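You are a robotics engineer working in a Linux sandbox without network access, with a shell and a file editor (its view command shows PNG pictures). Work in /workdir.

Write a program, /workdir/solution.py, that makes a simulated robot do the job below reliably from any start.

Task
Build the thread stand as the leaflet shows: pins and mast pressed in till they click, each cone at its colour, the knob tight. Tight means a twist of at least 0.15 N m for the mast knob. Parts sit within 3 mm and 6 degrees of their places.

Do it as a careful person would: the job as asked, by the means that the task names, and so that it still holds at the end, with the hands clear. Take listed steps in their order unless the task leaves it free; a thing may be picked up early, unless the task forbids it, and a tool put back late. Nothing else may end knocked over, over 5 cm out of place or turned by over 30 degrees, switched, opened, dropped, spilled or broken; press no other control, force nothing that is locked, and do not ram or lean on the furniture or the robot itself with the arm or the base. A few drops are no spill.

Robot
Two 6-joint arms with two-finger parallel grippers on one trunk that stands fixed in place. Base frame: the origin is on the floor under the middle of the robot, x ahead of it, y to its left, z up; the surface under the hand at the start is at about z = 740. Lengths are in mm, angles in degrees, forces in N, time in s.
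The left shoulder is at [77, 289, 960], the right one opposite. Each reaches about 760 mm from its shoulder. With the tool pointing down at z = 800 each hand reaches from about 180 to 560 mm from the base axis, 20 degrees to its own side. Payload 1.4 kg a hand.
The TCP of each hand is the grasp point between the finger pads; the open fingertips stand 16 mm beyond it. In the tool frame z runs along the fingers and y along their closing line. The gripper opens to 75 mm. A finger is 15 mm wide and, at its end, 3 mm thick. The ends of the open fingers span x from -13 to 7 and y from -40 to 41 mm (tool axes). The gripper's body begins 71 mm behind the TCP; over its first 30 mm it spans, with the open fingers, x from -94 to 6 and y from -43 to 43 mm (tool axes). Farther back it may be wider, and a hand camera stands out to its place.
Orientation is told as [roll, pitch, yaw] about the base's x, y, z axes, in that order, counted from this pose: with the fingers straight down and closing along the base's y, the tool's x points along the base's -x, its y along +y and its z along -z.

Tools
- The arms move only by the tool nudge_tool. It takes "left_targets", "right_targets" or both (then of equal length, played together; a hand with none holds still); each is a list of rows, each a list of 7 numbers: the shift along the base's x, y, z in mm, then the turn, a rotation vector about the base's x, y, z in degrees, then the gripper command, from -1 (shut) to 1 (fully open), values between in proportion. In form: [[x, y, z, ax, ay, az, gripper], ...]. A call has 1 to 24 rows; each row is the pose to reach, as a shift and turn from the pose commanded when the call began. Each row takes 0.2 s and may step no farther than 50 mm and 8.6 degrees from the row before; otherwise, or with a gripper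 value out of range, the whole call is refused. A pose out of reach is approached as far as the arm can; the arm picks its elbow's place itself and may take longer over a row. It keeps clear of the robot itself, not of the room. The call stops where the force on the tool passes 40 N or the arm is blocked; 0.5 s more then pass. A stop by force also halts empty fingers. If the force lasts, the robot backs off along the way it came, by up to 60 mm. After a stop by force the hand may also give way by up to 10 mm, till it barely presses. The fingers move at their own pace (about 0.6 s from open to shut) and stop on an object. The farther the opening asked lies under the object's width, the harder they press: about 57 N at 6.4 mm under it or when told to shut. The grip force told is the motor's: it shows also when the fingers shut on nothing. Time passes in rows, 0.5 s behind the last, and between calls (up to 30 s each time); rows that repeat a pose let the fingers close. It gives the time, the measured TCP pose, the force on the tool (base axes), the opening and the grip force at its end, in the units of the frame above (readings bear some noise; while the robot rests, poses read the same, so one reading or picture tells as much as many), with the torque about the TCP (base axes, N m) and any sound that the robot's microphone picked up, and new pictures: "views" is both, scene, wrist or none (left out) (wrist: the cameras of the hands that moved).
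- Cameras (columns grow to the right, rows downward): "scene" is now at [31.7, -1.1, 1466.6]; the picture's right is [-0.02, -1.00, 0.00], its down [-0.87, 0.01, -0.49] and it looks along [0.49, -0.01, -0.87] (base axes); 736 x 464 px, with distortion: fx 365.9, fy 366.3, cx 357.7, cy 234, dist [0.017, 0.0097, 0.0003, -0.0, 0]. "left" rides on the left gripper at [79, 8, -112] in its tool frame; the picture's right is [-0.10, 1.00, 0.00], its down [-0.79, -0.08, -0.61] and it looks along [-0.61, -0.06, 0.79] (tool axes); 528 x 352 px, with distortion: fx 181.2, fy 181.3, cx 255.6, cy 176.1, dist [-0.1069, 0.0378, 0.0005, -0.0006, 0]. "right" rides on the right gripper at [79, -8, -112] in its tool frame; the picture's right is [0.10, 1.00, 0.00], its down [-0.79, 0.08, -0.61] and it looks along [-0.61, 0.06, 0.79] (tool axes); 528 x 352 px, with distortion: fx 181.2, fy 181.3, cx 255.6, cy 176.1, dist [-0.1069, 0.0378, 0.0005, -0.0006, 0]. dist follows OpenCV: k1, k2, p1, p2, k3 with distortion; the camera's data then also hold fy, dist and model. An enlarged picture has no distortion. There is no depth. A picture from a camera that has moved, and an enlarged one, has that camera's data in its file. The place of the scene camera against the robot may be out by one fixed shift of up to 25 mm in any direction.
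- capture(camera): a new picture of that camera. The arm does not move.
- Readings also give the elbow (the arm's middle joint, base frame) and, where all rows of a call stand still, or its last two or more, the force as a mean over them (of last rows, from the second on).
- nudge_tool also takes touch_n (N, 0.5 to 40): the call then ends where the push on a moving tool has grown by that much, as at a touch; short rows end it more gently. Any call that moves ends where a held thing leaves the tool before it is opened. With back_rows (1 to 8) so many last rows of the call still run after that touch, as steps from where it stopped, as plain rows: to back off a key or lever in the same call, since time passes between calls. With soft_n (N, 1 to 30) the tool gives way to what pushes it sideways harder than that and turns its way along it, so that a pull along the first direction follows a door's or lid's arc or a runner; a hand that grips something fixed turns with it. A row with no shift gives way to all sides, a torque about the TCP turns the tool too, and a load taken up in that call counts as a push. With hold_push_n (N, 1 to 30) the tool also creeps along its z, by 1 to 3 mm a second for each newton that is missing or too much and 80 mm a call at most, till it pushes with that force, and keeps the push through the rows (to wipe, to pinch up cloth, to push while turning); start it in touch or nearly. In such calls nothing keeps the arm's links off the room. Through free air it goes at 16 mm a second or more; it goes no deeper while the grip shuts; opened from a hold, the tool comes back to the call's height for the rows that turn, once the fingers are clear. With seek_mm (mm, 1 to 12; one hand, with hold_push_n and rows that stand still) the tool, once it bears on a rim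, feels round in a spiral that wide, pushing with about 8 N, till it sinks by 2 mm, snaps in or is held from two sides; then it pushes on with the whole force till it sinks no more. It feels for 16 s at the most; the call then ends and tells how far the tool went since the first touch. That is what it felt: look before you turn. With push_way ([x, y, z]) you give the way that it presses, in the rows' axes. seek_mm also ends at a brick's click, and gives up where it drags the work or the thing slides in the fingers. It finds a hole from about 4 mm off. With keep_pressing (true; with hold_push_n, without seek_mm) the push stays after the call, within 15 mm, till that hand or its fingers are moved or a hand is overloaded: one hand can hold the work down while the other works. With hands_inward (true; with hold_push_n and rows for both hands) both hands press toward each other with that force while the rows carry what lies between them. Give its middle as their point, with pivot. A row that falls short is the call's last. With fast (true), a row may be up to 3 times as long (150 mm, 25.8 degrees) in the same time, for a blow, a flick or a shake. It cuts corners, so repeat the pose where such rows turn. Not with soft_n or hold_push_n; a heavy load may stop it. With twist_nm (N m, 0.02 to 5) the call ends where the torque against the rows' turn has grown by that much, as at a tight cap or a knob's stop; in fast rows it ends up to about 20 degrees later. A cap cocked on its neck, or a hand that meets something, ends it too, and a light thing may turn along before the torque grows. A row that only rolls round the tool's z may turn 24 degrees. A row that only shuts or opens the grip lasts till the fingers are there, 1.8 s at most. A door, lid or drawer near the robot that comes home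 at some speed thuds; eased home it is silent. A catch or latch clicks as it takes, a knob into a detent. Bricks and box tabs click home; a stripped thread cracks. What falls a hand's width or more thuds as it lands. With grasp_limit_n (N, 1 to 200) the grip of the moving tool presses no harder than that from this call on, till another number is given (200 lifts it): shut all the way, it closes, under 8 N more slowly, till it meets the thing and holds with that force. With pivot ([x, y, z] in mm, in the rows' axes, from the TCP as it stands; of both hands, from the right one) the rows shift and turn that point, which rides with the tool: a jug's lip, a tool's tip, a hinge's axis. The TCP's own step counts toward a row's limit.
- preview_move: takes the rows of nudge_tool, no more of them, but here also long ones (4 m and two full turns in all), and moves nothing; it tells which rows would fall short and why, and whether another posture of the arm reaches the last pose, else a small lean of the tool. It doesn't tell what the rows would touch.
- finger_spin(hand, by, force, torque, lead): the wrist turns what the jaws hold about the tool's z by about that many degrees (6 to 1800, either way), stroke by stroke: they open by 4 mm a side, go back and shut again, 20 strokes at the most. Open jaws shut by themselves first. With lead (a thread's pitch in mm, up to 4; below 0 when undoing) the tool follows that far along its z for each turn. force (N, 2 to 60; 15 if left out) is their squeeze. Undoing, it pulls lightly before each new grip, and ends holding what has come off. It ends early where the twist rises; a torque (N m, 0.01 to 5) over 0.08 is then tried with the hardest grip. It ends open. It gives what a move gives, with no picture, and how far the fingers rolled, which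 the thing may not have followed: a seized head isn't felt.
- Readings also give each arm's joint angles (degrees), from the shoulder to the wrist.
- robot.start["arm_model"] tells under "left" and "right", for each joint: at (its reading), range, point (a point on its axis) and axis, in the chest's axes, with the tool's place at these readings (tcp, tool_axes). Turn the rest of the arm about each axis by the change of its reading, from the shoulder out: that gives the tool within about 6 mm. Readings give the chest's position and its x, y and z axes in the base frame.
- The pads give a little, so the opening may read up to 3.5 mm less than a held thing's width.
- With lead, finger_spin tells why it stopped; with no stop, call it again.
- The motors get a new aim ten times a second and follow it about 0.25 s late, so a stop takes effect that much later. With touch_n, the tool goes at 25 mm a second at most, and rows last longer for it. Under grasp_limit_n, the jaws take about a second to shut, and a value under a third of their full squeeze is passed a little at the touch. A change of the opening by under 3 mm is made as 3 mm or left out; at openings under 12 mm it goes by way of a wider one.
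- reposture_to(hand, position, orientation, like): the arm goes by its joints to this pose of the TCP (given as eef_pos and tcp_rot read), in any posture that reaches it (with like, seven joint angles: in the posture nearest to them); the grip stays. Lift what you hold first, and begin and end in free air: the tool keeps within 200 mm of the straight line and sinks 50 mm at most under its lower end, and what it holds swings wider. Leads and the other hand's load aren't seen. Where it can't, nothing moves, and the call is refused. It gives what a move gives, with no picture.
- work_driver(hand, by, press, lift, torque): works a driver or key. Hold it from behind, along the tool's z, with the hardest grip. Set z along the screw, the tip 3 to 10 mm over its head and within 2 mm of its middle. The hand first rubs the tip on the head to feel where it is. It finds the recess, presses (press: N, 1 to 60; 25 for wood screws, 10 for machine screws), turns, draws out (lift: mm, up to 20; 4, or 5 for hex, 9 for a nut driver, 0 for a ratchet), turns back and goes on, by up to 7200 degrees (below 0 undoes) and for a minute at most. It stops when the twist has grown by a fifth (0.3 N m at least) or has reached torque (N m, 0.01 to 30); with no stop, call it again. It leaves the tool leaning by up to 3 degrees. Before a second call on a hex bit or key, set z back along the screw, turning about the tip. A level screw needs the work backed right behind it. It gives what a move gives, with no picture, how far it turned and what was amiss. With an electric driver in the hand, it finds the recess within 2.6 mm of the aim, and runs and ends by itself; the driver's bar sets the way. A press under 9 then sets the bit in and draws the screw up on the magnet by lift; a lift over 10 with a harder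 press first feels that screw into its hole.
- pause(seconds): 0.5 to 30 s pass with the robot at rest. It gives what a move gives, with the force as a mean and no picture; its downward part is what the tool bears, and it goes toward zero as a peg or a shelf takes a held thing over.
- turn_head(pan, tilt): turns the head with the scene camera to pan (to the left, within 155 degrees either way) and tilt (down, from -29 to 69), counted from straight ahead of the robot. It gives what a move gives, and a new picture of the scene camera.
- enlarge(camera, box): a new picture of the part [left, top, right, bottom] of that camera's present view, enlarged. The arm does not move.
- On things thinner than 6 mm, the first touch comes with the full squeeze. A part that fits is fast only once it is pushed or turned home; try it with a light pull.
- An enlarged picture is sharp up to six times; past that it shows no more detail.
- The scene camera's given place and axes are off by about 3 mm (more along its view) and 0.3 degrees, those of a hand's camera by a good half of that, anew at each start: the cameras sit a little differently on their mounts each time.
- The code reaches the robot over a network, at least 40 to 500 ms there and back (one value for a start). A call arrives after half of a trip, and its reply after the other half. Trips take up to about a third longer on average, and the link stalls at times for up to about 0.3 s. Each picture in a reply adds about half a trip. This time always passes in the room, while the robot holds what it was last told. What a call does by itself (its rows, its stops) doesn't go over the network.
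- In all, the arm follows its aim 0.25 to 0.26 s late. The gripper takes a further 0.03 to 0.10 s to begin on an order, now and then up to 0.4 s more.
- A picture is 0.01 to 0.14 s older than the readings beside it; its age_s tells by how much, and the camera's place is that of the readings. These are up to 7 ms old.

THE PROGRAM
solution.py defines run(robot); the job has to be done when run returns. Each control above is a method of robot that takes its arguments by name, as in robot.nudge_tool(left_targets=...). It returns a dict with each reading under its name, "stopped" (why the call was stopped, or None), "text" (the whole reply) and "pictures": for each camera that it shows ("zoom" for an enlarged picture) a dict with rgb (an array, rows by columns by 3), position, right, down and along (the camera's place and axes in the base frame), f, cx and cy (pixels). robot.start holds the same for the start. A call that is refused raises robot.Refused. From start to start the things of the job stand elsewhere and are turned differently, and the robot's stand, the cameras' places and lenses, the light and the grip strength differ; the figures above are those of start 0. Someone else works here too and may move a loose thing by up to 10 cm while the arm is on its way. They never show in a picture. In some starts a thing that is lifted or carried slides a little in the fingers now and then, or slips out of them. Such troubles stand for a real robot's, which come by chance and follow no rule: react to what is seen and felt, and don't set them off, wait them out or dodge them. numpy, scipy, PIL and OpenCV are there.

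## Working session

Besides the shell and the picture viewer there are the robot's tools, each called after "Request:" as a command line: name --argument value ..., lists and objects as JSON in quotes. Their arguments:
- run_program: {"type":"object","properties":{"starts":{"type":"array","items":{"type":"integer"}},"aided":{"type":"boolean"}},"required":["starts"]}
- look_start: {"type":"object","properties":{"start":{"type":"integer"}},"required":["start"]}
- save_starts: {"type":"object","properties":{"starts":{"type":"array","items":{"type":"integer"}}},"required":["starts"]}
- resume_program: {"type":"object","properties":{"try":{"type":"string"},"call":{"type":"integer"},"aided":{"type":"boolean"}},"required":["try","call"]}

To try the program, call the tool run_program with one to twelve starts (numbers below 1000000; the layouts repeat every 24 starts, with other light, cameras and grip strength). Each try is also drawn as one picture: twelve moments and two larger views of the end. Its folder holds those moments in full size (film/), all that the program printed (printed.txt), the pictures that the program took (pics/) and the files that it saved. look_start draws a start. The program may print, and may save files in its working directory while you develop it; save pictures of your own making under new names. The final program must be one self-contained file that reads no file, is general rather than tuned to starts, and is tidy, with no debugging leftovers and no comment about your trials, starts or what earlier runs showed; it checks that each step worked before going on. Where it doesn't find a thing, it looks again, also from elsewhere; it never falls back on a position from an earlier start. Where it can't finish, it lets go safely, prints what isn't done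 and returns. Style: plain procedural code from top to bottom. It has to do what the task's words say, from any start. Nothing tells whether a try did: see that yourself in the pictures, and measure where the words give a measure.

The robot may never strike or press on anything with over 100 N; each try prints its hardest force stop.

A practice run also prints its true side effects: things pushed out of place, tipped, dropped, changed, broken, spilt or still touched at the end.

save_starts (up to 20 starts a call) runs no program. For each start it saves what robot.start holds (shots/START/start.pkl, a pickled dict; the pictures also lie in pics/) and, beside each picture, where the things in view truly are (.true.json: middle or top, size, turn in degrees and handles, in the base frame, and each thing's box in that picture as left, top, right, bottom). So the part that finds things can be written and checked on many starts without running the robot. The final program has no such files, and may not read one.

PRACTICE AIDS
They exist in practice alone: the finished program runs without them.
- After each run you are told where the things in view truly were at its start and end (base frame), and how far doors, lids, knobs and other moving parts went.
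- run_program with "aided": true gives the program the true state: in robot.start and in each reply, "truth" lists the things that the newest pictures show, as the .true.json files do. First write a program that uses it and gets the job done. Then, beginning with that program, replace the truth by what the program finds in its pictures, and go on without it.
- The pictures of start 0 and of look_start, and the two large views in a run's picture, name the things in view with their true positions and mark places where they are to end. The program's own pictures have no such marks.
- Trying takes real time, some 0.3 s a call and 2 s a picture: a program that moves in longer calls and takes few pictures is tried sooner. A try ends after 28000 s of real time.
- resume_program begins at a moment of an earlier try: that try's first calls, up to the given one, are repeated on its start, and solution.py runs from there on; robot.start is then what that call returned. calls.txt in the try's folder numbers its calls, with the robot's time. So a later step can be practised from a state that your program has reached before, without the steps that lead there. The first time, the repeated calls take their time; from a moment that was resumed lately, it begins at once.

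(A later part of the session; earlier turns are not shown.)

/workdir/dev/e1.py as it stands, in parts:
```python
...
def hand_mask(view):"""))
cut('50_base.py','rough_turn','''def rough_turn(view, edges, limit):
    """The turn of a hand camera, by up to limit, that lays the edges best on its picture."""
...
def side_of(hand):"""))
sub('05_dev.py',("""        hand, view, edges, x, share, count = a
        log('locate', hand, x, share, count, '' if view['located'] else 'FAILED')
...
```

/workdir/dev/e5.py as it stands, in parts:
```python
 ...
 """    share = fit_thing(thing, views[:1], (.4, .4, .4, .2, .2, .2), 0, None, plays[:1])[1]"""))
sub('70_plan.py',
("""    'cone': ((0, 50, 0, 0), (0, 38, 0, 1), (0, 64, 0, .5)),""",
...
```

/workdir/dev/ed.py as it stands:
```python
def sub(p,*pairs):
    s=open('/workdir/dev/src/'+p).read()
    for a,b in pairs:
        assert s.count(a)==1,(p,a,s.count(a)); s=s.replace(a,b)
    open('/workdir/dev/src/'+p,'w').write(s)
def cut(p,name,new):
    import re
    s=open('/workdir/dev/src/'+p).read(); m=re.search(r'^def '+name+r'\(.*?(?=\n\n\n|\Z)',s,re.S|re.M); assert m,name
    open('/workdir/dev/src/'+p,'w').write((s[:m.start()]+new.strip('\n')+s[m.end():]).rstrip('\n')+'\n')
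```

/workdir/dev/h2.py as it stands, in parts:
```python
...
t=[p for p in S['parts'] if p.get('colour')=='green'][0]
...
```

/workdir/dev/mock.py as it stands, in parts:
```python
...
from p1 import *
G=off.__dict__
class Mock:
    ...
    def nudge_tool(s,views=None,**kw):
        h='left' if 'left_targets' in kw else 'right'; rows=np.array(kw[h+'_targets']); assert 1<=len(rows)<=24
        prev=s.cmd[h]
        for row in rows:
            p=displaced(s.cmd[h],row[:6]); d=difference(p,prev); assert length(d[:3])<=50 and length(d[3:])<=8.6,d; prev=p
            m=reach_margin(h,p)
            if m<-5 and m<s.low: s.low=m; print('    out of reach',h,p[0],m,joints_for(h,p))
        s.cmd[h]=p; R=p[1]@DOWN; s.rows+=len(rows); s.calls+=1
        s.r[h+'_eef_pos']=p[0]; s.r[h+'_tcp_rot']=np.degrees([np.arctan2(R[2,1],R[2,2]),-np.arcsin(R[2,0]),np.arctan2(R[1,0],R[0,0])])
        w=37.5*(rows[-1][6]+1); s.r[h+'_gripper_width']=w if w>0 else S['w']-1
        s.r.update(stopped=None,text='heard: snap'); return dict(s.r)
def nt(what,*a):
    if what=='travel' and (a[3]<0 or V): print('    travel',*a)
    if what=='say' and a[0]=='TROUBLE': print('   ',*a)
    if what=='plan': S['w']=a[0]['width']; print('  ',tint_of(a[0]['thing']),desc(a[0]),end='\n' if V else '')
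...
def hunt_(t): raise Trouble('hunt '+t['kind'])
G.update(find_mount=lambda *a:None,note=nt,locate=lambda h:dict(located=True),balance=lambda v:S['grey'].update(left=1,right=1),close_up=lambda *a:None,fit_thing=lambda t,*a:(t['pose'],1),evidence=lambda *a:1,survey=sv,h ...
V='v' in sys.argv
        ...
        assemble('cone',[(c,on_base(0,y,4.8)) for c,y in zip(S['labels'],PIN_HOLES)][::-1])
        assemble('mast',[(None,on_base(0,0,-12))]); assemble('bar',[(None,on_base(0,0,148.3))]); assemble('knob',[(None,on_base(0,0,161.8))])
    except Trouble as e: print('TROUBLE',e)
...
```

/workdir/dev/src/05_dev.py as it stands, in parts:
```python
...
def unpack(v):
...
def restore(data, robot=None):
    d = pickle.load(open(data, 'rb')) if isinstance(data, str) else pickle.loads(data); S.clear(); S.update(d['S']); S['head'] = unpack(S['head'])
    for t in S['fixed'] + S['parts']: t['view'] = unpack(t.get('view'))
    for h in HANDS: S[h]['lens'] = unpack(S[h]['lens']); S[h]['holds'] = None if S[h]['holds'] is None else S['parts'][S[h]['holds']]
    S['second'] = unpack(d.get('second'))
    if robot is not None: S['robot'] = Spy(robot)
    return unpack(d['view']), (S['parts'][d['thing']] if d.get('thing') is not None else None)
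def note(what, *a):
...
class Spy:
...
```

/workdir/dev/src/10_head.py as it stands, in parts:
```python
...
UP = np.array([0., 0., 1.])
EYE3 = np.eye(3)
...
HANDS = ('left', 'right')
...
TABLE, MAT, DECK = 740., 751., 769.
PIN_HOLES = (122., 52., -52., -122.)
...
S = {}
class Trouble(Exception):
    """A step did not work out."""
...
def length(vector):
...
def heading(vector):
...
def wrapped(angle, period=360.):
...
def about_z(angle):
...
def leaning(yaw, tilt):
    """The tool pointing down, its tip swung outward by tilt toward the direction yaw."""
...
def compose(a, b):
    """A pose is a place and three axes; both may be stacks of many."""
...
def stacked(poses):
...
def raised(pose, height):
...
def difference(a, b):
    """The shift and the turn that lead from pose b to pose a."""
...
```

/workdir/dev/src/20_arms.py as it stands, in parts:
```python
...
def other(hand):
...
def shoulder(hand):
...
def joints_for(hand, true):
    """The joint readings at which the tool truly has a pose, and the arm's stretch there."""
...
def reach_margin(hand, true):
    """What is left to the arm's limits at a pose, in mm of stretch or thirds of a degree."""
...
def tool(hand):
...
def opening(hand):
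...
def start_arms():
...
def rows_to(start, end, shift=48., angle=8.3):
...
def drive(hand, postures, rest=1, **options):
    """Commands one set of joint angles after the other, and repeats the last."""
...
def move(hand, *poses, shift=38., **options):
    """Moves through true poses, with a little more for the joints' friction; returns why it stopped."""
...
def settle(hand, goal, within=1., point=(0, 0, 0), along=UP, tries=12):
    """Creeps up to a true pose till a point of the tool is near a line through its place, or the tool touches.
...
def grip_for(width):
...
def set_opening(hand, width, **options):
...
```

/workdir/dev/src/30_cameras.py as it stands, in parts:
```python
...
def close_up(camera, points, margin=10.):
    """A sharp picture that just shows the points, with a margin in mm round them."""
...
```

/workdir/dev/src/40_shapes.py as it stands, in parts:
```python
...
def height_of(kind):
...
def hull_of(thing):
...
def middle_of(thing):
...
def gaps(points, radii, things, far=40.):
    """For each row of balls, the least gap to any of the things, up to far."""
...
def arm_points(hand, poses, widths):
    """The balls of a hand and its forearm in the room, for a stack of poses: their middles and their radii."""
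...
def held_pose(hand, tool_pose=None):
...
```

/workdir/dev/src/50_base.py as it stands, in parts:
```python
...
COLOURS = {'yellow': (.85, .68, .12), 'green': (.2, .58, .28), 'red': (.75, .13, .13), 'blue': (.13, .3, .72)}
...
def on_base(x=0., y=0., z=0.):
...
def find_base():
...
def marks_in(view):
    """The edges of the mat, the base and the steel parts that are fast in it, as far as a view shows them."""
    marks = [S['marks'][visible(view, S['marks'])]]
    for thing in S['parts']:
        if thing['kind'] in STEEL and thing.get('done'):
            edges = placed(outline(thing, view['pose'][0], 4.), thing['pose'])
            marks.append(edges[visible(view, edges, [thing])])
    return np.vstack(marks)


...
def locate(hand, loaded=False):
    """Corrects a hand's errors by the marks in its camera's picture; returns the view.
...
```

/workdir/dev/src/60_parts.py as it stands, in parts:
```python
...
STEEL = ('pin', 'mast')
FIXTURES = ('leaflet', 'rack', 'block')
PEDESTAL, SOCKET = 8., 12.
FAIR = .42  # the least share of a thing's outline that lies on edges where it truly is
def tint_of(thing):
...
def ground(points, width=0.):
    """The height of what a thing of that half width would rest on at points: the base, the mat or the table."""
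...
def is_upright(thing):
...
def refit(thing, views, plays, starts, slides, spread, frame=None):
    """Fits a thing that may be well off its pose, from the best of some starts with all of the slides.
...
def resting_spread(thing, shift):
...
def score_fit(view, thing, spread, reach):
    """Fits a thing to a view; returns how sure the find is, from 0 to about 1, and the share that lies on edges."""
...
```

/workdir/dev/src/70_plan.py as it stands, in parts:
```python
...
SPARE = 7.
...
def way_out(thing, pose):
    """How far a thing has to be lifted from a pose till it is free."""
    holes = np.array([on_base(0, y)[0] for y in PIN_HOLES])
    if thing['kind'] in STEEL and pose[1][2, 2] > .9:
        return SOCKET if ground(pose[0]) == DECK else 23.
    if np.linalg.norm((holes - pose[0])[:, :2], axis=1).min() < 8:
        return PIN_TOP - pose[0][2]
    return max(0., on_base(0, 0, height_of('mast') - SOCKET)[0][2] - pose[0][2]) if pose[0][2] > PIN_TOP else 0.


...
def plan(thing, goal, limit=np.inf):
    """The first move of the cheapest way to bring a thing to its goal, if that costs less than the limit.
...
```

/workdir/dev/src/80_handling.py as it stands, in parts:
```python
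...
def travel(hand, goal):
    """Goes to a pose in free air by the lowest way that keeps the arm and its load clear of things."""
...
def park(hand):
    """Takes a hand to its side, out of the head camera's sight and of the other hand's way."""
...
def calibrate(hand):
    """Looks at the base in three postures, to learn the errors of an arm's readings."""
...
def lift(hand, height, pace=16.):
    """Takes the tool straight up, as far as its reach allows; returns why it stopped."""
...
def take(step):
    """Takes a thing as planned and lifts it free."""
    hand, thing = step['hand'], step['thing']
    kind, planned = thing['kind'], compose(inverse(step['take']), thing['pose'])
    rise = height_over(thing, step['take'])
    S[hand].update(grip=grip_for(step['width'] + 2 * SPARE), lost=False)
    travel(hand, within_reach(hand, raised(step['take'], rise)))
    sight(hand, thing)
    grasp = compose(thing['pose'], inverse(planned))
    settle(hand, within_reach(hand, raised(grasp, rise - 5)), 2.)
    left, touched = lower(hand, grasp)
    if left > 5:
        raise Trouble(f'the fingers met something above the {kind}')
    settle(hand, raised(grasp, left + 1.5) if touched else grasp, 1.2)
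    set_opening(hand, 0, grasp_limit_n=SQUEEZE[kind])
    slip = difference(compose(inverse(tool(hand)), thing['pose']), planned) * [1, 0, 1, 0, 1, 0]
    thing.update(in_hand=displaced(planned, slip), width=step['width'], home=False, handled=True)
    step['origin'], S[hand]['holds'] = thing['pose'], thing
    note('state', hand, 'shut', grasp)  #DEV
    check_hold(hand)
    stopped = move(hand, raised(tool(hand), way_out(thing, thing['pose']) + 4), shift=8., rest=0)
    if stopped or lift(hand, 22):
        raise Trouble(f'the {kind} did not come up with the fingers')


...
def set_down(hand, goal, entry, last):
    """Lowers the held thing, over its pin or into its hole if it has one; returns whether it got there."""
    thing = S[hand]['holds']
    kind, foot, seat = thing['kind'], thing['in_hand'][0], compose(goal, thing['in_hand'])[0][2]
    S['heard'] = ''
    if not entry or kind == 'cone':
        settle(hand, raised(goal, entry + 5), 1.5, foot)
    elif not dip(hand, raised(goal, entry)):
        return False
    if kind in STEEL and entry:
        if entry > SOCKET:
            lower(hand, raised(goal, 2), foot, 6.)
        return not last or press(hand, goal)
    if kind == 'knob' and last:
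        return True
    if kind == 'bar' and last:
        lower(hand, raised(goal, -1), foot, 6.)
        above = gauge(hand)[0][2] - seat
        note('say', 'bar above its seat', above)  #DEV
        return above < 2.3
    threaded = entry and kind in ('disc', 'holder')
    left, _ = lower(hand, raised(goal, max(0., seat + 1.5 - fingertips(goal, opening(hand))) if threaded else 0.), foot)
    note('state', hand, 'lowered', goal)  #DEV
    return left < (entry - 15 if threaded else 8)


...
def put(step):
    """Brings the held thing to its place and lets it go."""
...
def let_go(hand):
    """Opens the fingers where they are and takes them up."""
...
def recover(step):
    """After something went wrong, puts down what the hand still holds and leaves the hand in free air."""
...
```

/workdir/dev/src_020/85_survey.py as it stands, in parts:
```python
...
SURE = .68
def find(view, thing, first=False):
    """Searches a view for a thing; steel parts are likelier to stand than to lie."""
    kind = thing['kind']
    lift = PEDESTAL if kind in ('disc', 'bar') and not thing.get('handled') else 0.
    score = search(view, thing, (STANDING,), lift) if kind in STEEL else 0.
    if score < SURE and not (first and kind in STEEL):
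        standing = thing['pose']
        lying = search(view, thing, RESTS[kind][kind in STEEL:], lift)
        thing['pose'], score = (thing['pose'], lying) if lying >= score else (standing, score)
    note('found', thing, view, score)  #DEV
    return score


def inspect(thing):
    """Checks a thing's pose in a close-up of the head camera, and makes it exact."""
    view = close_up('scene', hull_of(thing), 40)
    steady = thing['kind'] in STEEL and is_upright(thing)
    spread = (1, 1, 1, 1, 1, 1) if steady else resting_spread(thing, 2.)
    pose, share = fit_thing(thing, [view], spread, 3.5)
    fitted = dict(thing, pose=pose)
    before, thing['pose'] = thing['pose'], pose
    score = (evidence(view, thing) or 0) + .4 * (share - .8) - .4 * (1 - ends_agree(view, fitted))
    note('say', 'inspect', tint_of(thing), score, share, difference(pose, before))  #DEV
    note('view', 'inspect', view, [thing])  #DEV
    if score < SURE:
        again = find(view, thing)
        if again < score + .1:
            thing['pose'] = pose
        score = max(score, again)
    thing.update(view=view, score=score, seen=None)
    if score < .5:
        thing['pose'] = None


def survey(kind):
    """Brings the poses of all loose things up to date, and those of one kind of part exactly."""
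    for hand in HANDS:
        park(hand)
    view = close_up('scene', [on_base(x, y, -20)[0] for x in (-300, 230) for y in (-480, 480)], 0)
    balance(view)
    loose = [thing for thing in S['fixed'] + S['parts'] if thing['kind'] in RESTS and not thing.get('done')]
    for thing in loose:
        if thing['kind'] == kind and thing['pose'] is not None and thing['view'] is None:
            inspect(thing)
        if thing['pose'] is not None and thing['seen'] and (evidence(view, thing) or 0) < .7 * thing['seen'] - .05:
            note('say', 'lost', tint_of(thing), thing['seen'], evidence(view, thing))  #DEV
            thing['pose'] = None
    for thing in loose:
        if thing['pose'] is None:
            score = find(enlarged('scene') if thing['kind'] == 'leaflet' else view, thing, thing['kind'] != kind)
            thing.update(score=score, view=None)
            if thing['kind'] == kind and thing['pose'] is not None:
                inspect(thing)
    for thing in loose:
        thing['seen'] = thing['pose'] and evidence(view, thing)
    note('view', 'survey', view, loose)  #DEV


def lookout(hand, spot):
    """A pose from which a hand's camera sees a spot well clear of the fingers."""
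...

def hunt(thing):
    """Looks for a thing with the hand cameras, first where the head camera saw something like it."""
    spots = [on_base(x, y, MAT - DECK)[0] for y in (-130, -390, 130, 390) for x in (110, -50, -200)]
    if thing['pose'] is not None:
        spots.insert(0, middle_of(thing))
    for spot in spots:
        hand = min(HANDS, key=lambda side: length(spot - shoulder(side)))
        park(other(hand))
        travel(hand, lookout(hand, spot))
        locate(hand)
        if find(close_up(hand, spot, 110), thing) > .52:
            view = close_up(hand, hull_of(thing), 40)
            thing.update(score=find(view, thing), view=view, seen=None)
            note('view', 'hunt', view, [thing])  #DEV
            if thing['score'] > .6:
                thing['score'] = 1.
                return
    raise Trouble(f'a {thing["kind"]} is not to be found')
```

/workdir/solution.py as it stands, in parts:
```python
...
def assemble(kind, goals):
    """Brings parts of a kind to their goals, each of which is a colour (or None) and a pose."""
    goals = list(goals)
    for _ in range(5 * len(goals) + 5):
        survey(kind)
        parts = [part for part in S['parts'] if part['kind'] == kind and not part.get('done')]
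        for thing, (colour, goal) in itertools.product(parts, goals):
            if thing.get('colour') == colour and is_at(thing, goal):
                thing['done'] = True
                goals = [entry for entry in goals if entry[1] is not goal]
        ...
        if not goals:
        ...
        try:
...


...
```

```bash
cd /workdir/runs; grep -E "tighten|stroke" 020_start7/log.txt | sed -E 's/ at \[[^]]*\]//; s/ +/ /g' | tail -24 | cut -c1-170;  grep -E "tighten" 020_start4/log.txt | sed -E 's/ at \[[^]]*\]//; s/ +/ /g' | cut -c1-170; ls 020_start7 | grep -v -E "jpg|pkl"; tail -30 020_start7/printed.txt
```

```text
[871 1268s] stroke 2.5 right miss [-0.3 -0. -0.5 -0.1 -0.2 1.3] F [-4.5, -2.0, 1.8] T [-0.16, 0.04, 0.07] w 23.7 g 18.6
[883 1286s] stroke 2.3 right miss [-2.9 1.6 -1.6 -0.6 0.7 1.3] F [-4.0, -2.6, 0.2] T [0.0, 0.06, 0.04] w 23.7 g 18.3
[889 1296s] stroke 2.2 right miss [-1.1 1.1 0.3 0.1 -0.2 1.2] F [-3.5, -1.7, 0.5] T [-0.16, -0.01, 0.05] w 23.7 g 18.3
[894 1305s] stroke 2.0 right miss [-0.6 0. 0.4 -0.1 -0. 0.9] F [-4.7, -3.0, 1.4] T [-0.11, 0.0, 0.07] w 23.7 g 18.6
[899 1314s] stroke 1.8 right miss [-1. 0.5 0.4 0. 0.1 1. ] F [-4.0, -1.4, 0.2] T [-0.17, 0.02, 0.05] w 23.7 g 18.6
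[904 1324s] stroke 1.7 right miss [-0.8 -0.3 0.5 -0.3 0.2 1.3] F [-1.4, -0.5, 1.0] T [-0.17, 0.0, 0.06] w 23.7 g 18.5
[909 1333s] stroke 1.5 right miss [-0.3 -0.3 -0.1 0.3 -0.3 1.1] F [-4.1, -1.5, 0.9] T [-0.15, 0.03, 0.09] w 23.7 g 19.2
[920 1350s] stroke 1.3 right miss [-1. 1.6 0.3 -0.2 0. 0.8] F [-3.4, -1.6, 0.4] T [-0.16, 0.08, 0.03] w 23.7 g 18.4
[926 1360s] stroke 1.2 right miss [-2. 1.4 -0.6 -0.1 0.1 1.2] F [-4.8, -3.0, 0.5] T [-0.11, 0.04, 0.07] w 23.7 g 18.5
[933 1372s] stroke 1.0 right miss [ 0. 1.7 2.5 -0.3 -0.5 1.1] F [-4.5, -2.4, 0.4] T [-0.14, 0.09, 0.05] w 23.7 g 18.2
[942 1386s] stroke 0.8 right miss [-1.2 1.3 0. 0.2 -0.1 1.4] F [-3.5, -2.3, -0.2] T [-0.2, 0.08, 0.03] w 23.7 g 19.0
[947 1395s] stroke 0.7 right miss [-0.2 -0.2 -0.2 0.1 -0.4 1.3] F [-4.2, -2.2, 3.0] T [-0.16, 0.0, 0.05] w 23.7 g 18.0
[959 1413s] stroke 0.5 right miss [-2.5 2.3 -0. -1.1 0.8 1.4] F [-5.0, -3.3, 0.5] T [0.05, 0.0, 0.08] w 23.9 g 17.0
[965 1424s] stroke 0.3 right miss [-0.3 -0.2 0.5 0.1 0. 0.7] F [-3.8, -1.2, -0.6] T [-0.12, -0.02, 0.05] w 23.9 g 17.9
[972 1436s] stroke 0.2 right miss [-1.3 -0.2 -0.9 0.2 -0.3 0.9] F [-4.4, -2.8, 2.4] T [-0.13, 0.02, 0.07] w 23.7 g 17.8
[984 1454s] stroke -0.0 right miss [-2.9 2. 0.9 -1.3 0.3 1.5] F [-3.5, -2.8, 0.6] T [-0.03, 0.05, 0.05] w 23.9 g 18.2
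[991 1466s] stroke -0.2 right miss [ 0.3 0. -0.7 0.1 -0.3 0.7] F [-4.9, -2.5, 0.9] T [-0.12, 0.02, 0.07] w 24.2 g 18.3
[997 1476s] stroke -0.3 right miss [-1.4 0.5 -0.4 -0.1 0.5 0.9] F [-4.2, -2.0, -0.2] T [0.02, 0.0, 0.08] w 24.2 g 18.8
[1003 1487s] stroke -0.5 right miss [-1.7 0.6 -3. 0.4 0.1 1.6] F [-3.1, -1.9, 0.1] T [-0.19, 0.1, 0.1] w 24.2 g 18.3
[1010 1498s] stroke -0.7 right miss [-1.2 1.6 -0.5 0.2 0.1 1.1] F [-3.2, -2.5, 0.7] T [-0.16, 0.04, 0.1] w 24.4 g 19.2
[1015 1509s] stroke -0.8 right miss [-3.1 0.4 -0.3 -0.1 0.4 1.4] F [-4.6, -3.0, 1.3] T [-0.02, 0.0, 0.19] w 23.7 g 19.4
[1039 1552s] stroke 0.7 right miss [-0.2 -0.1 10.1 -1. -1.7 0.2] F [-3.5, -0.6, 2.7] T [0.03, -0.05, 0.0] w 1.6 g 0.6
[1044 1560s] tighten 0.1 right miss [-0.3 2.2 -2.8 0. -0.6 2.3] F [3.6, 0.5, 3.5] T [-0.06, -0.02, 0.35] w 23.7 g 27.1
[1045 1561s] tighten 0.1 right miss [ 0.2 1.6 -2.8 -0. -0.4 3. ] F [3.0, 1.3, 2.7] T [-0.09, -0.07, 0.41] w 23.7 g 27.5
[881 1306s] tighten 0.1 right miss [ 0.4 1.5 -0. 0.3 -0.9 1.8] F [4.8, 0.9, 0.7] T [-0.07, 0.08, 0.34] w 23.7 g 26.1
[882 1307s] tighten 0.1 right miss [ 0.7 1.5 -0.4 0.3 -1.3 2.2] F [4.2, 0.5, 2.1] T [-0.06, 0.03, 0.35] w 23.7 g 26.9
[883 1308s] tighten 0.1 right miss [ 0.6 1.4 -0.3 0. -1. 2.3] F [4.2, 0.3, 1.7] T [-0.05, 0.01, 0.32] w 23.8 g 27.1
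[884 1309s] tighten 0.1 right miss [-0.1 0.9 -0.2 -0.5 -0.7 1.9] F [2.4, -0.3, 1.5] T [-0.05, 0.01, 0.28] w 24.1 g 28.9
[885 1310s] tighten 0.1 right miss [-1.1 0.2 -0.3 -0.5 0.1 1.4] F [2.1, -1.0, 2.2] T [-0.01, -0.03, 0.21] w 23.9 g 27.5
[886 1312s] tighten 0.1 right miss [-2.2 -0.8 -0.6 -0.5 0.3 1.1] F [1.1, -1.8, 3.5] T [-0.01, 0.06, 0.13] w 23.4 g 26.7
[887 1312s] tighten 0.1 right miss [-2.7 -0.6 -0.4 -1. 0.2 1.6] F [-0.4, -1.7, 4.2] T [0.01, 0.02, 0.2] w 23.7 g 27.9
[888 1314s] tighten 0.1 right miss [-1.8 0.1 -0.5 -1. 0.2 1.8] F [0.5, -0.6, 3.6] T [0.0, 0.02, 0.28] w 23.7 g 27.8
[946 1410s] tighten 0.1 right miss [ 0.1 1.8 -1.6 0.7 -0.7 1.4] F [4.5, -0.8, 2.2] T [-0.01, 0.04, 0.15] w 24.1 g 25.9
[947 1411s] tighten 0.1 right miss [-0.4 1.1 -1.8 0.7 -0.6 1.6] F [2.9, -1.6, 4.3] T [0.0, 0.0, 0.2] w 23.7 g 27.0
[948 1412s] tighten 0.1 right miss [-0.3 0.8 -1.7 0.1 -1. 1.9] F [2.5, -0.8, 3.4] T [0.04, 0.06, 0.39] w 23.7 g 27.3
[949 1413s] tighten 0.1 right miss [-0.9 -0.1 -1.8 0.1 -0.4 2. ] F [2.8, -1.7, 4.1] T [0.04, 0.02, 0.32] w 23.7 g 27.9
[950 1414s] tighten 0.1 right miss [-1.9 -0.9 -2.2 0.2 0.2 1.5] F [1.0, -2.7, 4.4] T [0.01, -0.02, 0.14] w 23.4 g 27.1
[951 1415s] tighten 0.1 right miss [-3.4 -1.2 -2.2 0.1 0.4 1.3] F [0.1, -2.0, 6.4] T [0.04, 0.06, 0.15] w 23.0 g 27.1
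[952 1416s] tighten 0.1 right miss [-4. -1.5 -2.2 -0.2 0.4 1.7] F [-2.4, -3.9, 6.5] T [0.08, 0.0, 0.25] w 22.8 g 27.1
[953 1418s] tighten 0.1 right miss [-5.8 -2. -2.3 0.3 1.3 0.5] F [-1.7, -1.6, 6.5] T [-0.04, 0.02, -0.03] w 21.8 g 26.8
calls.txt
film
film.png
log.txt
pics
printed.txt
solution.py
Stopped: a bar is no longer in its place. Not done: last check.
```

```bash
cd /workdir/dev; cat > e6.py <<'EOF'
from ed import *
sub('70_plan.py',
("""        return SOCKET if ground(pose[0]) == DECK else 23.
""","""        top = DECK if ground(pose[0]) == DECK else MAT + height_of('rack' if thing['kind'] == 'pin' else 'block')
        return top - pose[0][2]
"""))
sub('80_handling.py',("        if entry > SOCKET:\n","        if entry > SOCKET + 1:\n"))
cut('85_survey.py','inspect','''
def inspect(thing):
    """Checks a thing's pose in a close-up of the head camera, and makes it exact.

    A part that was felt to go home counts as there unless it shows elsewhere.
    """
    view = close_up('scene', hull_of(thing), 40)
    steady = thing['kind'] in STEEL and is_upright(thing)
    before = thing['pose']  #DEV
    score, share = score_fit(view, thing, np.ones(6) if steady else resting_spread(thing, 2.), 3.5)
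    note('say', 'inspect', tint_of(thing), score, share, difference(thing['pose'], before), thing['home'])  #DEV
    note('view', 'inspect', view, [thing])  #DEV
    if thing['home']:
        score = max(score, share + .15, .6)
    if score < SURE:
        pose, again = thing['pose'], find(view, thing)
        if again < score + .1:
            thing['pose'] = pose
        else:
            score, thing['home'] = again, thing['home'] and length(thing['pose'][0] - pose[0]) < 6
    thing.update(view=view, score=score, seen=None)
    if score < .5:
        thing['pose'] = None
''')
cut('85_survey.py','hunt','''
def hunt(thing):
    """Looks for a thing with the hand cameras, first where something like it was seen or where it left the hand."""
    spots = [on_base(x, y, MAT - DECK)[0] for y in (-130, -390, 130, 390) for x in (110, -50, -200)]
    if thing['last_seen'] is not None:
        spots.sort(key=lambda spot: length(spot - thing['last_seen']))
    if thing['pose'] is not None:
        spots.insert(0, middle_of(thing))
    for spot in spots:
        hand = min(HANDS, key=lambda side: length(spot - shoulder(side)))
        park(other(hand))
        travel(hand, lookout(hand, spot))
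        locate(hand)
        if find(close_up(hand, spot, 110), thing) > .52:
            view = close_up(hand, hull_of(thing), 40)
            found = find(view, thing) > .6
            note('view', 'hunt', view, [thing])  #DEV
            if found:
                thing.update(score=1., view=view, seen=None)
                return
    thing['pose'] = None
''')
sub('85_survey.py',("not thing.get('handled')","not thing['handled']"),("not thing.get('done')","not thing['done']"))
sub('50_base.py',("thing.get('done')","thing['done']"))
sub('80_handling.py',("""    hand, thing = step['hand'], step['thing']
    places = [step['origin']]
""","""    hand, thing = step['hand'], step['thing']
    thing.update(failures=thing['failures'] + 1, last_seen=tool(hand)[0])
    places = [step['origin']]
"""))
EOF
python3 e6.py
cat > src/88_knob.py <<'EOF'


# ---------------------------------------------------------------- the guide bar and the knob

KNOB_SEAT, KNOB_THREAD, KNOB_WIDTH = 156.3, 5.5, 25.
TIGHT = .3  # N m, twice what is asked


def part(kind):
    return next(thing for thing in S['parts'] if thing['kind'] == kind)


def bar_seat():
    return on_base(0, 0, KNOB_SEAT - height_of('bar'))


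def bar_turn():
    """How far the head camera sees the guide bar turned from its place, as the play on the mast allows."""
    bar, (place, axes) = part('bar'), bar_seat()
    view = close_up('scene', hull_of(bar), 30)
    starts = [(place, about_z(yaw) @ axes) for yaw in range(-12, 13, 2)]
    share = refit(bar, [view], (), starts, np.zeros((1, 3)), (1, 1, .2, .3, .3, 1.5))
    yaw = wrapped(heading(bar['pose'][1][:, 0]) - heading(axes[:, 0]), 180)
    note('say', 'bar turn', yaw, share, bar['pose'][0] - place)  #DEV
    note('view', 'bar', view, [bar])  #DEV
    if share < FAIR:
        raise Trouble('the guide bar is not in its place')
    return yaw


def straighten_bar(limit):
    """If the guide bar is turned by more than a limit, pushes its nearer end in line; returns whether it was."""
    yaw = bar_turn()
    if abs(yaw) < limit:
        return False
    spot, ahead = on_base(-9, 110 * np.sign(yaw), KNOB_SEAT - 5)[0], S['base'][1][:, 0]
    ways = []
    for hand, swerve, tilt in itertools.product(HANDS, range(-40, 41, 10), (30, 40, 50)):
        axes = leaning(heading(ahead) + swerve, tilt)
        poses = [(spot - axes @ [-9, 0, 16] - back * ahead + up * UP, axes) for back, up in ((30, 35), (30, 0), (0, 0))]
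        ways.append((min(reach_margin(hand, stacked(poses)).min(), 25) - abs(swerve) / 4 - tilt / 5, hand, poses))
    _, hand, (above, behind, pushed) = max(ways, key=lambda way: way[0])
    S[hand]['grip'] = grip_for(2)
    travel(hand, above)
    locate(hand)
    settle(hand, behind, 1.5)
    locate(hand)
    move(hand, pushed, shift=3., rest=2)
    note('state', hand, 'pushed the bar', pushed)  #DEV
    move(hand, behind, above, shift=10.)
    park(hand)
    bar_turn()
    return True


def longest_stroke():
    """The hand that can best turn the seated knob, and the tool's poses along a clockwise stroke.

    A tilted hand has the lowest corner of its pads under the knob's rim, so that they bear on all of it.
    """
    turns = np.array([about_z(yaw) for yaw in range(360, -360, -6)])
    seats = (np.tile(on_base(0, 0, KNOB_SEAT)[0], (len(turns), 1)), turns)
    best = (-np.inf, None, None)
    for hand, tilt in itertools.product(HANDS, range(0, 46, 5)):
        axes = leaning(0, tilt)
        poses = compose(seats, ([-7 * np.cos(np.radians(2 * tilt)), 0, 4.5] - axes @ [5, 0, 16], axes))
        free = np.minimum(reach_margin(hand, poses), reach_margin(hand, raised(poses, 30))) > 10
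        if free.any():
            points, radii = arm_points(hand, (poses[0][free], poses[1][free]), np.full(free.sum(), 40.))
            free[free] = gaps(points, radii, S['fixed'], 20.) > 15
        first, last = max(np.flatnonzero(np.diff(np.r_[0, free, 0])).reshape(-1, 2), key=np.ptp, default=(0, 0))
        spare = max(0, last - first - 26) // 2
        first, last = first + spare, last - spare
        if 6 * (last - first) - tilt > best[0] and last - first > 4:
            best = (6 * (last - first) - tilt, hand, [(poses[0][k], poses[1][k]) for k in range(first, last)])
    if best[1] is None:
        raise Trouble('no hand can turn the knob')
    return best[1:]


def nearest_of(hand, stroke):
    return int(np.argmin([length(difference(tool(hand), pose)[3:]) for pose in stroke]))


def grip_knob(hand, stroke, force):
    """Goes back along a stroke to its start and shuts the fingers; returns whether the knob is between them."""
    for _ in range(2):
        if opening(hand) < KNOB_WIDTH - 5:
            lift(hand, 22)
        set_opening(hand, KNOB_WIDTH + 2 * SPARE)
        move(hand, *stroke[nearest_of(hand, stroke)::-1], shift=12.)
        locate(hand)
        settle(hand, stroke[0], 1.2)
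        set_opening(hand, 0, grasp_limit_n=force)
        note('state', hand, 'shut', stroke[0])  #DEV
        if abs(opening(hand) - KNOB_WIDTH) < 4:
            return True
    return False


def twist(hand):
    return S['reading'][hand + '_ft_torque'][2]


def tighten(hand, stroke, friction):
    """Grips the knob anew and turns it on in small steps; returns whether it came tight within that stroke."""
    for pose in rows_to(stroke[0], stroke[-1], angle=3.1) if grip_knob(hand, stroke, 45) else ():
        drive(hand, [joints_for(hand, pose)[0]])
        note('state', hand, f'tighten {friction}', pose)  #DEV
        if twist(hand) - friction > TIGHT or abs(opening(hand) - KNOB_WIDTH) > 4:
            return abs(opening(hand) - KNOB_WIDTH) <= 4
    return False


def screw(height):
    """Screws the knob down from a height, stroke by stroke; returns whether it came tight in two grips running.

    The poses of a stroke lie 6 degrees apart, and the thread's pitch is 1 mm.
    """
    hand, seated = longest_stroke()
    S[hand]['grip'] = grip_for(KNOB_WIDTH + 2 * SPARE)
    for end in (seated[-1], seated[0]):
        travel(hand, raised(end, height + 28))
        locate(hand)
    frictions, tight = [], False
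    for _ in range(int(60 * (height + 2) / (len(seated) - 1)) + 4):
        stroke = [raised(pose, max(height, 0) - k / 40) for k, pose in enumerate(seated)]
        if not grip_knob(hand, stroke, 30):
            break
        stopped = move(hand, *stroke[1:], twist_nm=.2)
        height -= nearest_of(hand, stroke) / 60
        note('state', hand, f'stroke {height:.1f}', stroke[nearest_of(hand, stroke)])  #DEV
        friction = max(np.median(frictions or [.1]), 0)
        if stopped or height < -1.2 or (height < 1 and twist(hand) - friction > .15):
            tight = tighten(hand, stroke[:6], friction) and tighten(hand, stroke[:5], friction)
        elif height > 1:
            frictions.append(twist(hand))
        if tight:
            break
    set_opening(hand, KNOB_WIDTH + 2 * SPARE, grasp_limit_n=200)
    lift(hand, 30, 10.)
    park(hand)
    return tight


def knob_height():
    """How far above its seat the head camera sees the knob; None if it is not on the mast."""
    knob, view = part('knob'), close_up('scene', on_base(0, 0, KNOB_SEAT + 12)[0], 50)
    best = (.5, None)
    for height in (0, 2, 4, 6):
        knob['pose'] = on_base(0, 0, KNOB_SEAT + height)
        score, _ = score_fit(view, knob, (.3, 1, 2, .3, .3, .1), 2.5)
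        if score > best[0]:
            best = (score, knob['pose'][0][2] - DECK - KNOB_SEAT)
    note('say', 'knob height', *best)  #DEV
    knob['pose'] = None if best[1] is None else on_base(0, 0, KNOB_SEAT + best[1])
    return best[1]
EOF
cat > src/90_job.py <<'EOF'


# ---------------------------------------------------------------- the job

def is_known(thing):
    return thing['pose'] is not None and (thing['score'] > SURE or thing['home'])


def is_at(thing, goal):
    """Whether a thing is at a goal: pins and mast count only once they have clicked."""
    if not is_known(thing) or not is_upright(thing) or (thing['kind'] in STEEL and not thing['home']):
        return False
    miss = thing['pose'][0] - goal[0]
    return length(miss[:2]) < (3.5 if thing['kind'] in ('bar', 'knob') else 8) and abs(miss[2]) < 7


def choose(parts, goals):
    """The cheapest next move; strays on the base go first, and goals that are listed first are preferred."""
    strays = [thing for thing in parts if ground(middle_of(thing)) == DECK]
    best, limit = None, np.inf
    for group in (strays, parts):
        for rank, (colour, goal) in enumerate(goals):
            for thing in sorted(group, key=lambda thing: not is_upright(thing)):
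                if thing.get('colour') == colour and (colour or rank == 0 or best is None):
                    step = plan(thing, goal, limit - 1.5 * rank)
                    if step is not None:
                        best, limit = step, step['cost'] + 1.5 * rank
        if best is not None:
            break
    return best


def assemble(kind, goals):
    """Brings parts of a kind to their goals, each of which is a colour (or None) and a pose."""
    for _ in range(5 * len(goals) + 8):
        survey(kind)
        parts = [thing for thing in S['parts'] if thing['kind'] == kind]
        for thing, (colour, goal) in itertools.product(parts, goals):
            if not thing['done'] and thing.get('colour') == colour and is_at(thing, goal):
                note('say', 'DONE', tint_of(thing), thing['pose'][0] - goal[0])  #DEV
                thing.update(done=True, pose=goal, view=None)
                goals = [entry for entry in goals if entry[1] is not goal]
        if not goals:
            return
        parts = [thing for thing in parts if not thing['done']]
        dropped = [thing for thing in parts if not is_known(thing) and thing['handled'] and not thing['hunts']]
        step = None if dropped else choose([thing for thing in parts if is_known(thing)], goals)
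        if step is None:
            thing = min(dropped or parts, key=lambda thing: (is_known(thing), thing['hunts']))
            thing['hunts'] += 1
            if thing['hunts'] > 2:
                raise Trouble(f'a {kind} is out of reach' if is_known(thing) else f'a {kind} is not to be found')
            note('say', 'HUNT', tint_of(thing))  #DEV
            hunt(thing)
            continue
        note('plan', step)  #DEV
        try:
            take(step)
            put(step)
        except (Trouble, S['robot'].Refused) as trouble:
            note('say', 'TROUBLE', trouble)  #DEV
            recover(step)
        step['thing'].update(view=None, seen=None, hunts=0)
    raise Trouble(f'a {kind} is not in its place')


def begin(robot):
    S.clear()
    S.update(robot=robot, reading=robot.start, fixed=[], parts=[], grey={}, heard='')
    S['robot'] = Spy(robot)  #DEV
    start_arms()
    S['fixed'].append(dict(kind='plate', pose=((shoulder('left') + shoulder('right')) / 2 - [58, 0, 217], EYE3)))
    for hand in HANDS:
        place, axes = tool(hand)
        move(hand, (np.r_[place[0] - 20, place[1], 1005], axes))
        park(hand)
    find_base()
    S['fixed'] += [dict(kind=kind) for kind in FIXTURES]
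    S['parts'] = [dict(kind='cone', colour=colour) for colour in COLOURS]
    S['parts'] += [dict(kind=kind) for kind in ['knob', 'bar'] + ['disc'] * 4 + ['mast'] + ['pin'] * 4 + ['holder'] * 4]
    for thing in S['fixed'][-3:] + S['parts']:
        thing.update(pose=None, view=None, seen=None, score=0., last_seen=None,
                     handled=False, home=False, done=False, failures=0, hunts=0)
    survey(None)
    for hand in HANDS:
        calibrate(hand)


def fasten_knob():
    """Sets the knob on the mast and screws it tight over a guide bar that is in line."""
    height = None
    for _ in range(5):
        if height is None:
            part('knob')['done'] = False
            assemble('knob', [(None, on_base(0, 0, KNOB_SEAT + KNOB_THREAD))])
            height = KNOB_THREAD
            straighten_bar(2.5)
        tight = screw(height)
        height = knob_height()
        if not straighten_bar(4.5) and tight and height is not None and height < 2:
            return
    raise Trouble('the knob does not come tight over a straight guide bar')


def check_cones():
    """Looks once more at the cones, which cover the other parts."""
    for thing in S['parts']:
        if thing['kind'] == 'cone':
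            goal = thing['pose']
            inspect(thing)
            if not is_at(thing, goal):
                raise Trouble(f'the {thing["colour"]} cone is no longer in its place')


def run(robot):
    left = ['pins', 'felt discs', 'holders', 'cones', 'mast', 'guide bar', 'knob', 'last check']
    try:
        begin(robot)
        holes = [on_base(0, y) for y in PIN_HOLES]
        felt = height_of('disc')
        for kind, goals in (('pin', [(None, raised(hole, -SOCKET)) for hole in holes]),
                            ('disc', [(None, hole) for hole in holes[::-1]]),
                            ('holder', [(None, raised(hole, felt)) for hole in holes]),
                            ('cone', [(colour, raised(hole, felt)) for colour, hole in zip(S['labels'], holes)][::-1]),
                            ('mast', [(None, on_base(0, 0, -SOCKET))]),
                            ('bar', [(None, bar_seat())])):
            assemble(kind, goals)
            left.pop(0)
        fasten_knob()
        left.pop(0)
        check_cones()
        print('The thread stand is built.')
    except (Trouble, robot.Refused) as trouble:
        for hand in HANDS:
            if S[hand]['holds'] is not None:
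                let_go(hand)
        print(f'Stopped: {trouble}. Not done: {", ".join(left)}.')
        note('say', 'STOPPED', trouble, left)  #DEV
EOF
cat p1.py; cat x0.py; cat h2.py
```

```text
from off import *
import json,time
def world(n):
    load_start(n); T={}
    for c in ('scene','left','right'):
        for t in json.load(open(f'/workdir/shots/{n}/pics/000_{c}.true.json'))['things']: T[(t['name'],tuple(t['centre']))]=t
    b=[t for t in T.values() if 'bar' in t['name']][0]['centre']; S['base']=(np.array([b[0]+170,b[1]-10,769.]),EYE3); S['labels']=('yellow','green','red','blue')
    S['fixed']=[dict(kind='mat',pose=on_base(-70,0,TABLE-DECK)),dict(kind='cleats',pose=on_base(-9.5,0,MAT-DECK)),dict(kind='base',pose=on_base(-9.5,0,MAT-DECK)),
      dict(kind='plate',pose=(np.array([2,0,743.]),EYE3)),dict(kind='rack',pose=on_base(55,-280,-18)),dict(kind='block',pose=on_base(-190,-310,-18)),dict(kind='leaflet',pose=(on_base(140,0,-29)[0],turn([0,30,0])))]
    P=[dict(kind='pin',pose=on_base(55,-212.5-45*k,-18)) for k in range(4)]+[dict(kind='mast',pose=on_base(-190,-310,-18)),dict(kind='bar',pose=on_base(-170,10,-10))]
    P+=[dict(kind='disc',pose=on_base(x,y,-10)) for x in(-195,-110) for y in(240,325)]
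    for t in T.values():
        k=t['name'].split()[-1]
        if k in('cone','holder'):
            c=np.array(t['centre']); p=dict(kind=k)
            if k=='cone': p['colour']=t['name'].split()[0]
            if t['tilt']>30:
                yaw=(t['yaw']+90 if k=='holder' else heading(c-S['base'][0]-[60,325,0])*.5)
                p['pose']=resting_pose(k,about_z(yaw)@turn(RESTS[k][1]),np.r_[c[:2],TABLE])
            else: p['pose']=(np.r_[c[:2],t['foot_top_z'][0]],EYE3)
            P.append(p)
    P.append(dict(kind='knob',pose=on_base(-110,-185,-18)))
    S['parts']=P
def desc(m):
    def one(t):
        a=joints_for(m['hand'],t)[0]; return f"t{np.degrees(np.arccos(-t[1][2,2])):.0f}m{reach_margin(m['hand'],t):.0f}"
    return f"{m['hand'][0].upper()}{m['cost']:.0f}({one(m['take'])}>{one(m['give'])}{'' if m['last'] else ' via' if m['place'][1][2,2]>.9 else ' LAY'})"
if __name__=='__main__':
  for n in map(int,sys.argv[1:]):
    world(n); t0=time.time(); print('==',n,S['base'][0])
    for kind,z,ys in (('pin',-12,PIN_HOLES),('disc',0,PIN_HOLES[::-1]),('holder',4.8,PIN_HOLES),('cone',4.8,PIN_HOLES[::-1]),('mast',-12,(0,)),('bar',148.3,(0,)),('knob',162,(0,))):
        ys=list(ys); o=[]; cnt=0
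        while ys and cnt<14:
            cnt+=1; best=None
            for rank,y in enumerate(ys if kind=='cone' else ys[:1]):
                for p in sorted(S['parts'],key=lambda p:not is_upright(p)):
                    if p['kind']==kind and not p.get('done') and (kind!='cone' or p['colour']==S['labels'][PIN_HOLES.index(y)]):
                        m=plan(p,on_base(0,y,z),best['rank']-1.5*rank if best else np.inf)
                        if m: best=dict(m,y=y,rank=m['cost']+1.5*rank)
            if not best: o.append('FAIL'); y=ys.pop(0); continue
            o.append(f"{best['y']:.0f}"+desc(best)); best['thing']['pose']=best['place']
            if best['last']: best['thing']['done']=True; ys.remove(best['y'])
        print('  ',kind,' '.join(o),f'[{time.time()-t0:.0f}s]')
from off import *
v,_=restore('/workdir/runs/020_start19/0709_survey.pkl')
t=[p for p in S['parts'] if p.get('colour')=='green'][0]
print(t['pose'],t['score'],S['base'][0],S['left']['errors'][:9],shoulder('left'))
goal=on_base(0,52,4.8)
for h in HANDS:
    c,tools=grasp_costs(h,t,t['pose']); g,_=grasp_costs(h,t,goal)
    print(h,'take',np.isfinite(c).sum(),c.min(),'give',np.isfinite(g).sum(),g.min(),'both',np.isfinite(c+g).sum())
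    for k in np.argsort(c)[:40]:
        if np.isfinite(c[k]):
            p=tools[0][k],tools[1][k]; print('  ',k,c[k].round(1),'tilt',np.degrees(np.arccos(-p[1][2,2])).round(),'m',reach_margin(h,p).round(),grasps('cone')[0][0][k].round(),np.degrees(np.arccos(-grasps('cone')[0][1][k][2,2])).round())
print(len(free_places(t,False)),len(free_places(t,True)))
print(plan(t,goal))
```

```bash
cd /workdir/dev; python3 - <<'EOF'
from ed import *
sub('05_dev.py',("""    for t in S['fixed'] + S['parts']: t['view'] = unpack(t.get('view'))
""","""    for t in S['fixed'] + S['parts']:
        t['view'] = unpack(t.get('view'))
        for k, x in dict(last_seen=None, handled=False, home=False, done=False, failures=0, hunts=0).items(): t.setdefault(k, x)
"""))
s=open('p1.py').read().replace("    S['parts']=P\n","    S['parts']=P\n    for p in P: p.update(last_seen=None, handled=False, home=False, done=False, failures=0, hunts=0)\n"); open('p1.py','w').write(s)
s=open('mock.py').read().replace("locate=lambda h:dict(located=True)","locate=lambda h,l=False:dict(located=True),measure_held=lambda h,l=False:True,sight=lambda *a:None,bar_turn=lambda:YAW.pop() if YAW else 0,knob_height=lambda:0,twist=lambda h:(TW.append(1),.5*(len(TW)>40))[1]").replace("G=off.__dict__","G=off.__dict__; YAW=[]; TW=[]")
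s=s.replace("; assemble('knob',[(None,on_base(0,0,161.8))])","; YAW[:]=[0,0,0,-5,0,5]; TW.clear(); S['w']=25; fasten_knob()").replace("if what=='say' and a[0]=='TROUBLE'","if what=='say' and a[0] in('TROUBLE','replan')").replace("text='heard: snap'","text='heard: snap' if S[h]['holds'] and S[h]['holds']['kind'] in STEEL and held_pose(h,p)[0][2]<759 else ''")
open('mock.py','w').write(s)
EOF
time python3 h2.py | tail -30; time python3 mock.py 0 19 7
```

```text
       [[0.8, 0.8, 0.7],
        [0.8, 0.8, 0.7],
        [0.8, 0.8, 0.7],
        ...,
        [0.9, 0.7, 0.5],
        [0.9, 0.7, 0.5],
        [0.9, 0.7, 0.5]],

       [[0.8, 0.8, 0.7],
        [0.8, 0.8, 0.7],
        [0.8, 0.8, 0.7],
        ...,
        [0.9, 0.7, 0.5],
        [0.9, 0.7, 0.5],
        [0.9, 0.7, 0.5]]], shape=(354, 528, 3), dtype=float32), 'blocked': array([[0, 0, 0, ..., 0, 0, 0],
       [0, 0, 0, ..., 0, 0, 0],
       [0, 0, 0, ..., 0, 0, 0],
       ...,
       [0, 0, 0, ..., 0, 0, 0],
       [0, 0, 0, ..., 0, 0, 0],
       [0, 0, 0, ..., 0, 0, 0]], shape=(354, 528), dtype=uint8)}, 'seen': 0.7762100100517273, 'score': 1.0, 'last_seen': None, 'handled': False, 'home': False, 'done': False, 'failures': 0, 'hunts': 0}, 'hand': 'left', 'width': np.float64(45.803973509933776), 'take': (array([716.7, 246.3, 761.1]), array([[-0.7, -0. ,  0.7],
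       [-0. ,  1. ,  0. ],
       [-0.7,  0. , -0.7]])), 'give': (array([355.4, 124.8, 772.3]), array([[-0.7, -0. ,  0.7],
       [-0. ,  1. ,  0. ],
       [-0.7,  0. , -0.7]])), 'origin': (array([698. , 245.5, 763.6]), array([[-0.1, -0. ,  1. ],
       [-0. ,  1. ,  0. ],
       [-1. ,  0. , -0.1]])), 'place': (array([336.7, 124.8, 774.8]), array([[-0.1, -0. ,  1. ],
       [-0. ,  1. ,  0. ],
       [-1. ,  0. , -0.1]])), 'last': np.False_}
== 0
   pin R8(t38m155>t38m31)   pin R7(t30m122>t30m46)   pin R7(t30m120>t30m106)   pin R7(t23m82>t23m105)   disc R10(t35m42>t35m170)   disc L8(t25m70>t25m47)   disc L8(t20m90>t20m81)   disc L8(t10m52>t10m68)   holder L10(t30m47>t30m153)   holder R9(t30m117>t30m53)   holder R9(t23m122>t23m44)   holder R9(t15m76>t15m79)   red L7(t30m137>t30m57)   green L7(t38m56>t38m141)   yellow L7(t30m133>t30m136)   blue L9(t45m75>t45m66)   mast R8(t30m39>t30m39)   bar L11(t35m103>t35m37)   knob R9(t38m37>t38m42)
  rows 3880 calls 474 cpu 18
== 19
   pin R7(t38m106>t38m56)   pin R7(t30m71>t30m62)   pin R7(t30m67>t30m102)   pin R7(t30m58>t30m119)   disc R9(t20m43>t20m78)   disc R9(t30m37>t30m81)   disc R10(t35m32>t35m93)   disc L8(t30m99>t30m66)   holder L9(t30m117>t30m66)   holder R8(t30m154>t30m68)   holder R9(t23m157>t23m77)   holder R10(t38m32>t38m157)   red R8(t45m40>t45m162)   yellow L7(t30m150>t30m58)   blue R13(t60m8>t60m106)   green L23(t47m16>t47m69 LAY)   green R12(t28m21>t68m127)   mast R7(t30m76>t30m64)   bar R13(t30m37>t30m22)   knob R10(t38m63>t38m51)
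  rows 4031 calls 494 cpu 17
== 7
   pin R8(t52m113>t52m42)   pin R7(t45m84>t45m55)   pin R7(t38m53>t38m70)   pin R7(t38m49>t38m92)   disc R9(t35m39>t35m88)   disc R10(t45m25>t45m78)   disc L10(t45m84>t45m57)   disc L8(t30m59>t30m45)   holder L9(t30m92>t30m42)   holder L9(t38m76>t38m41)   holder R9(t30m43>t30m45)   holder R15(t41m40>t60m149)   red L9(t52m147>t52m37)   green L8(t45m53>t45m62)   yellow L7(t38m126>t38m65)   blue L14(t68m130>t68m21)   mast R8(t45m40>t45m55)   bar R24(t31m118>t31m37)   knob R10(t45m91>t45m46)
  rows 3892 calls 514 cpu 10
real	0m5.484s
user	0m5.151s
sys	0m0.205s

real	0m45.467s
user	0m44.360s
sys	0m1.243s
```

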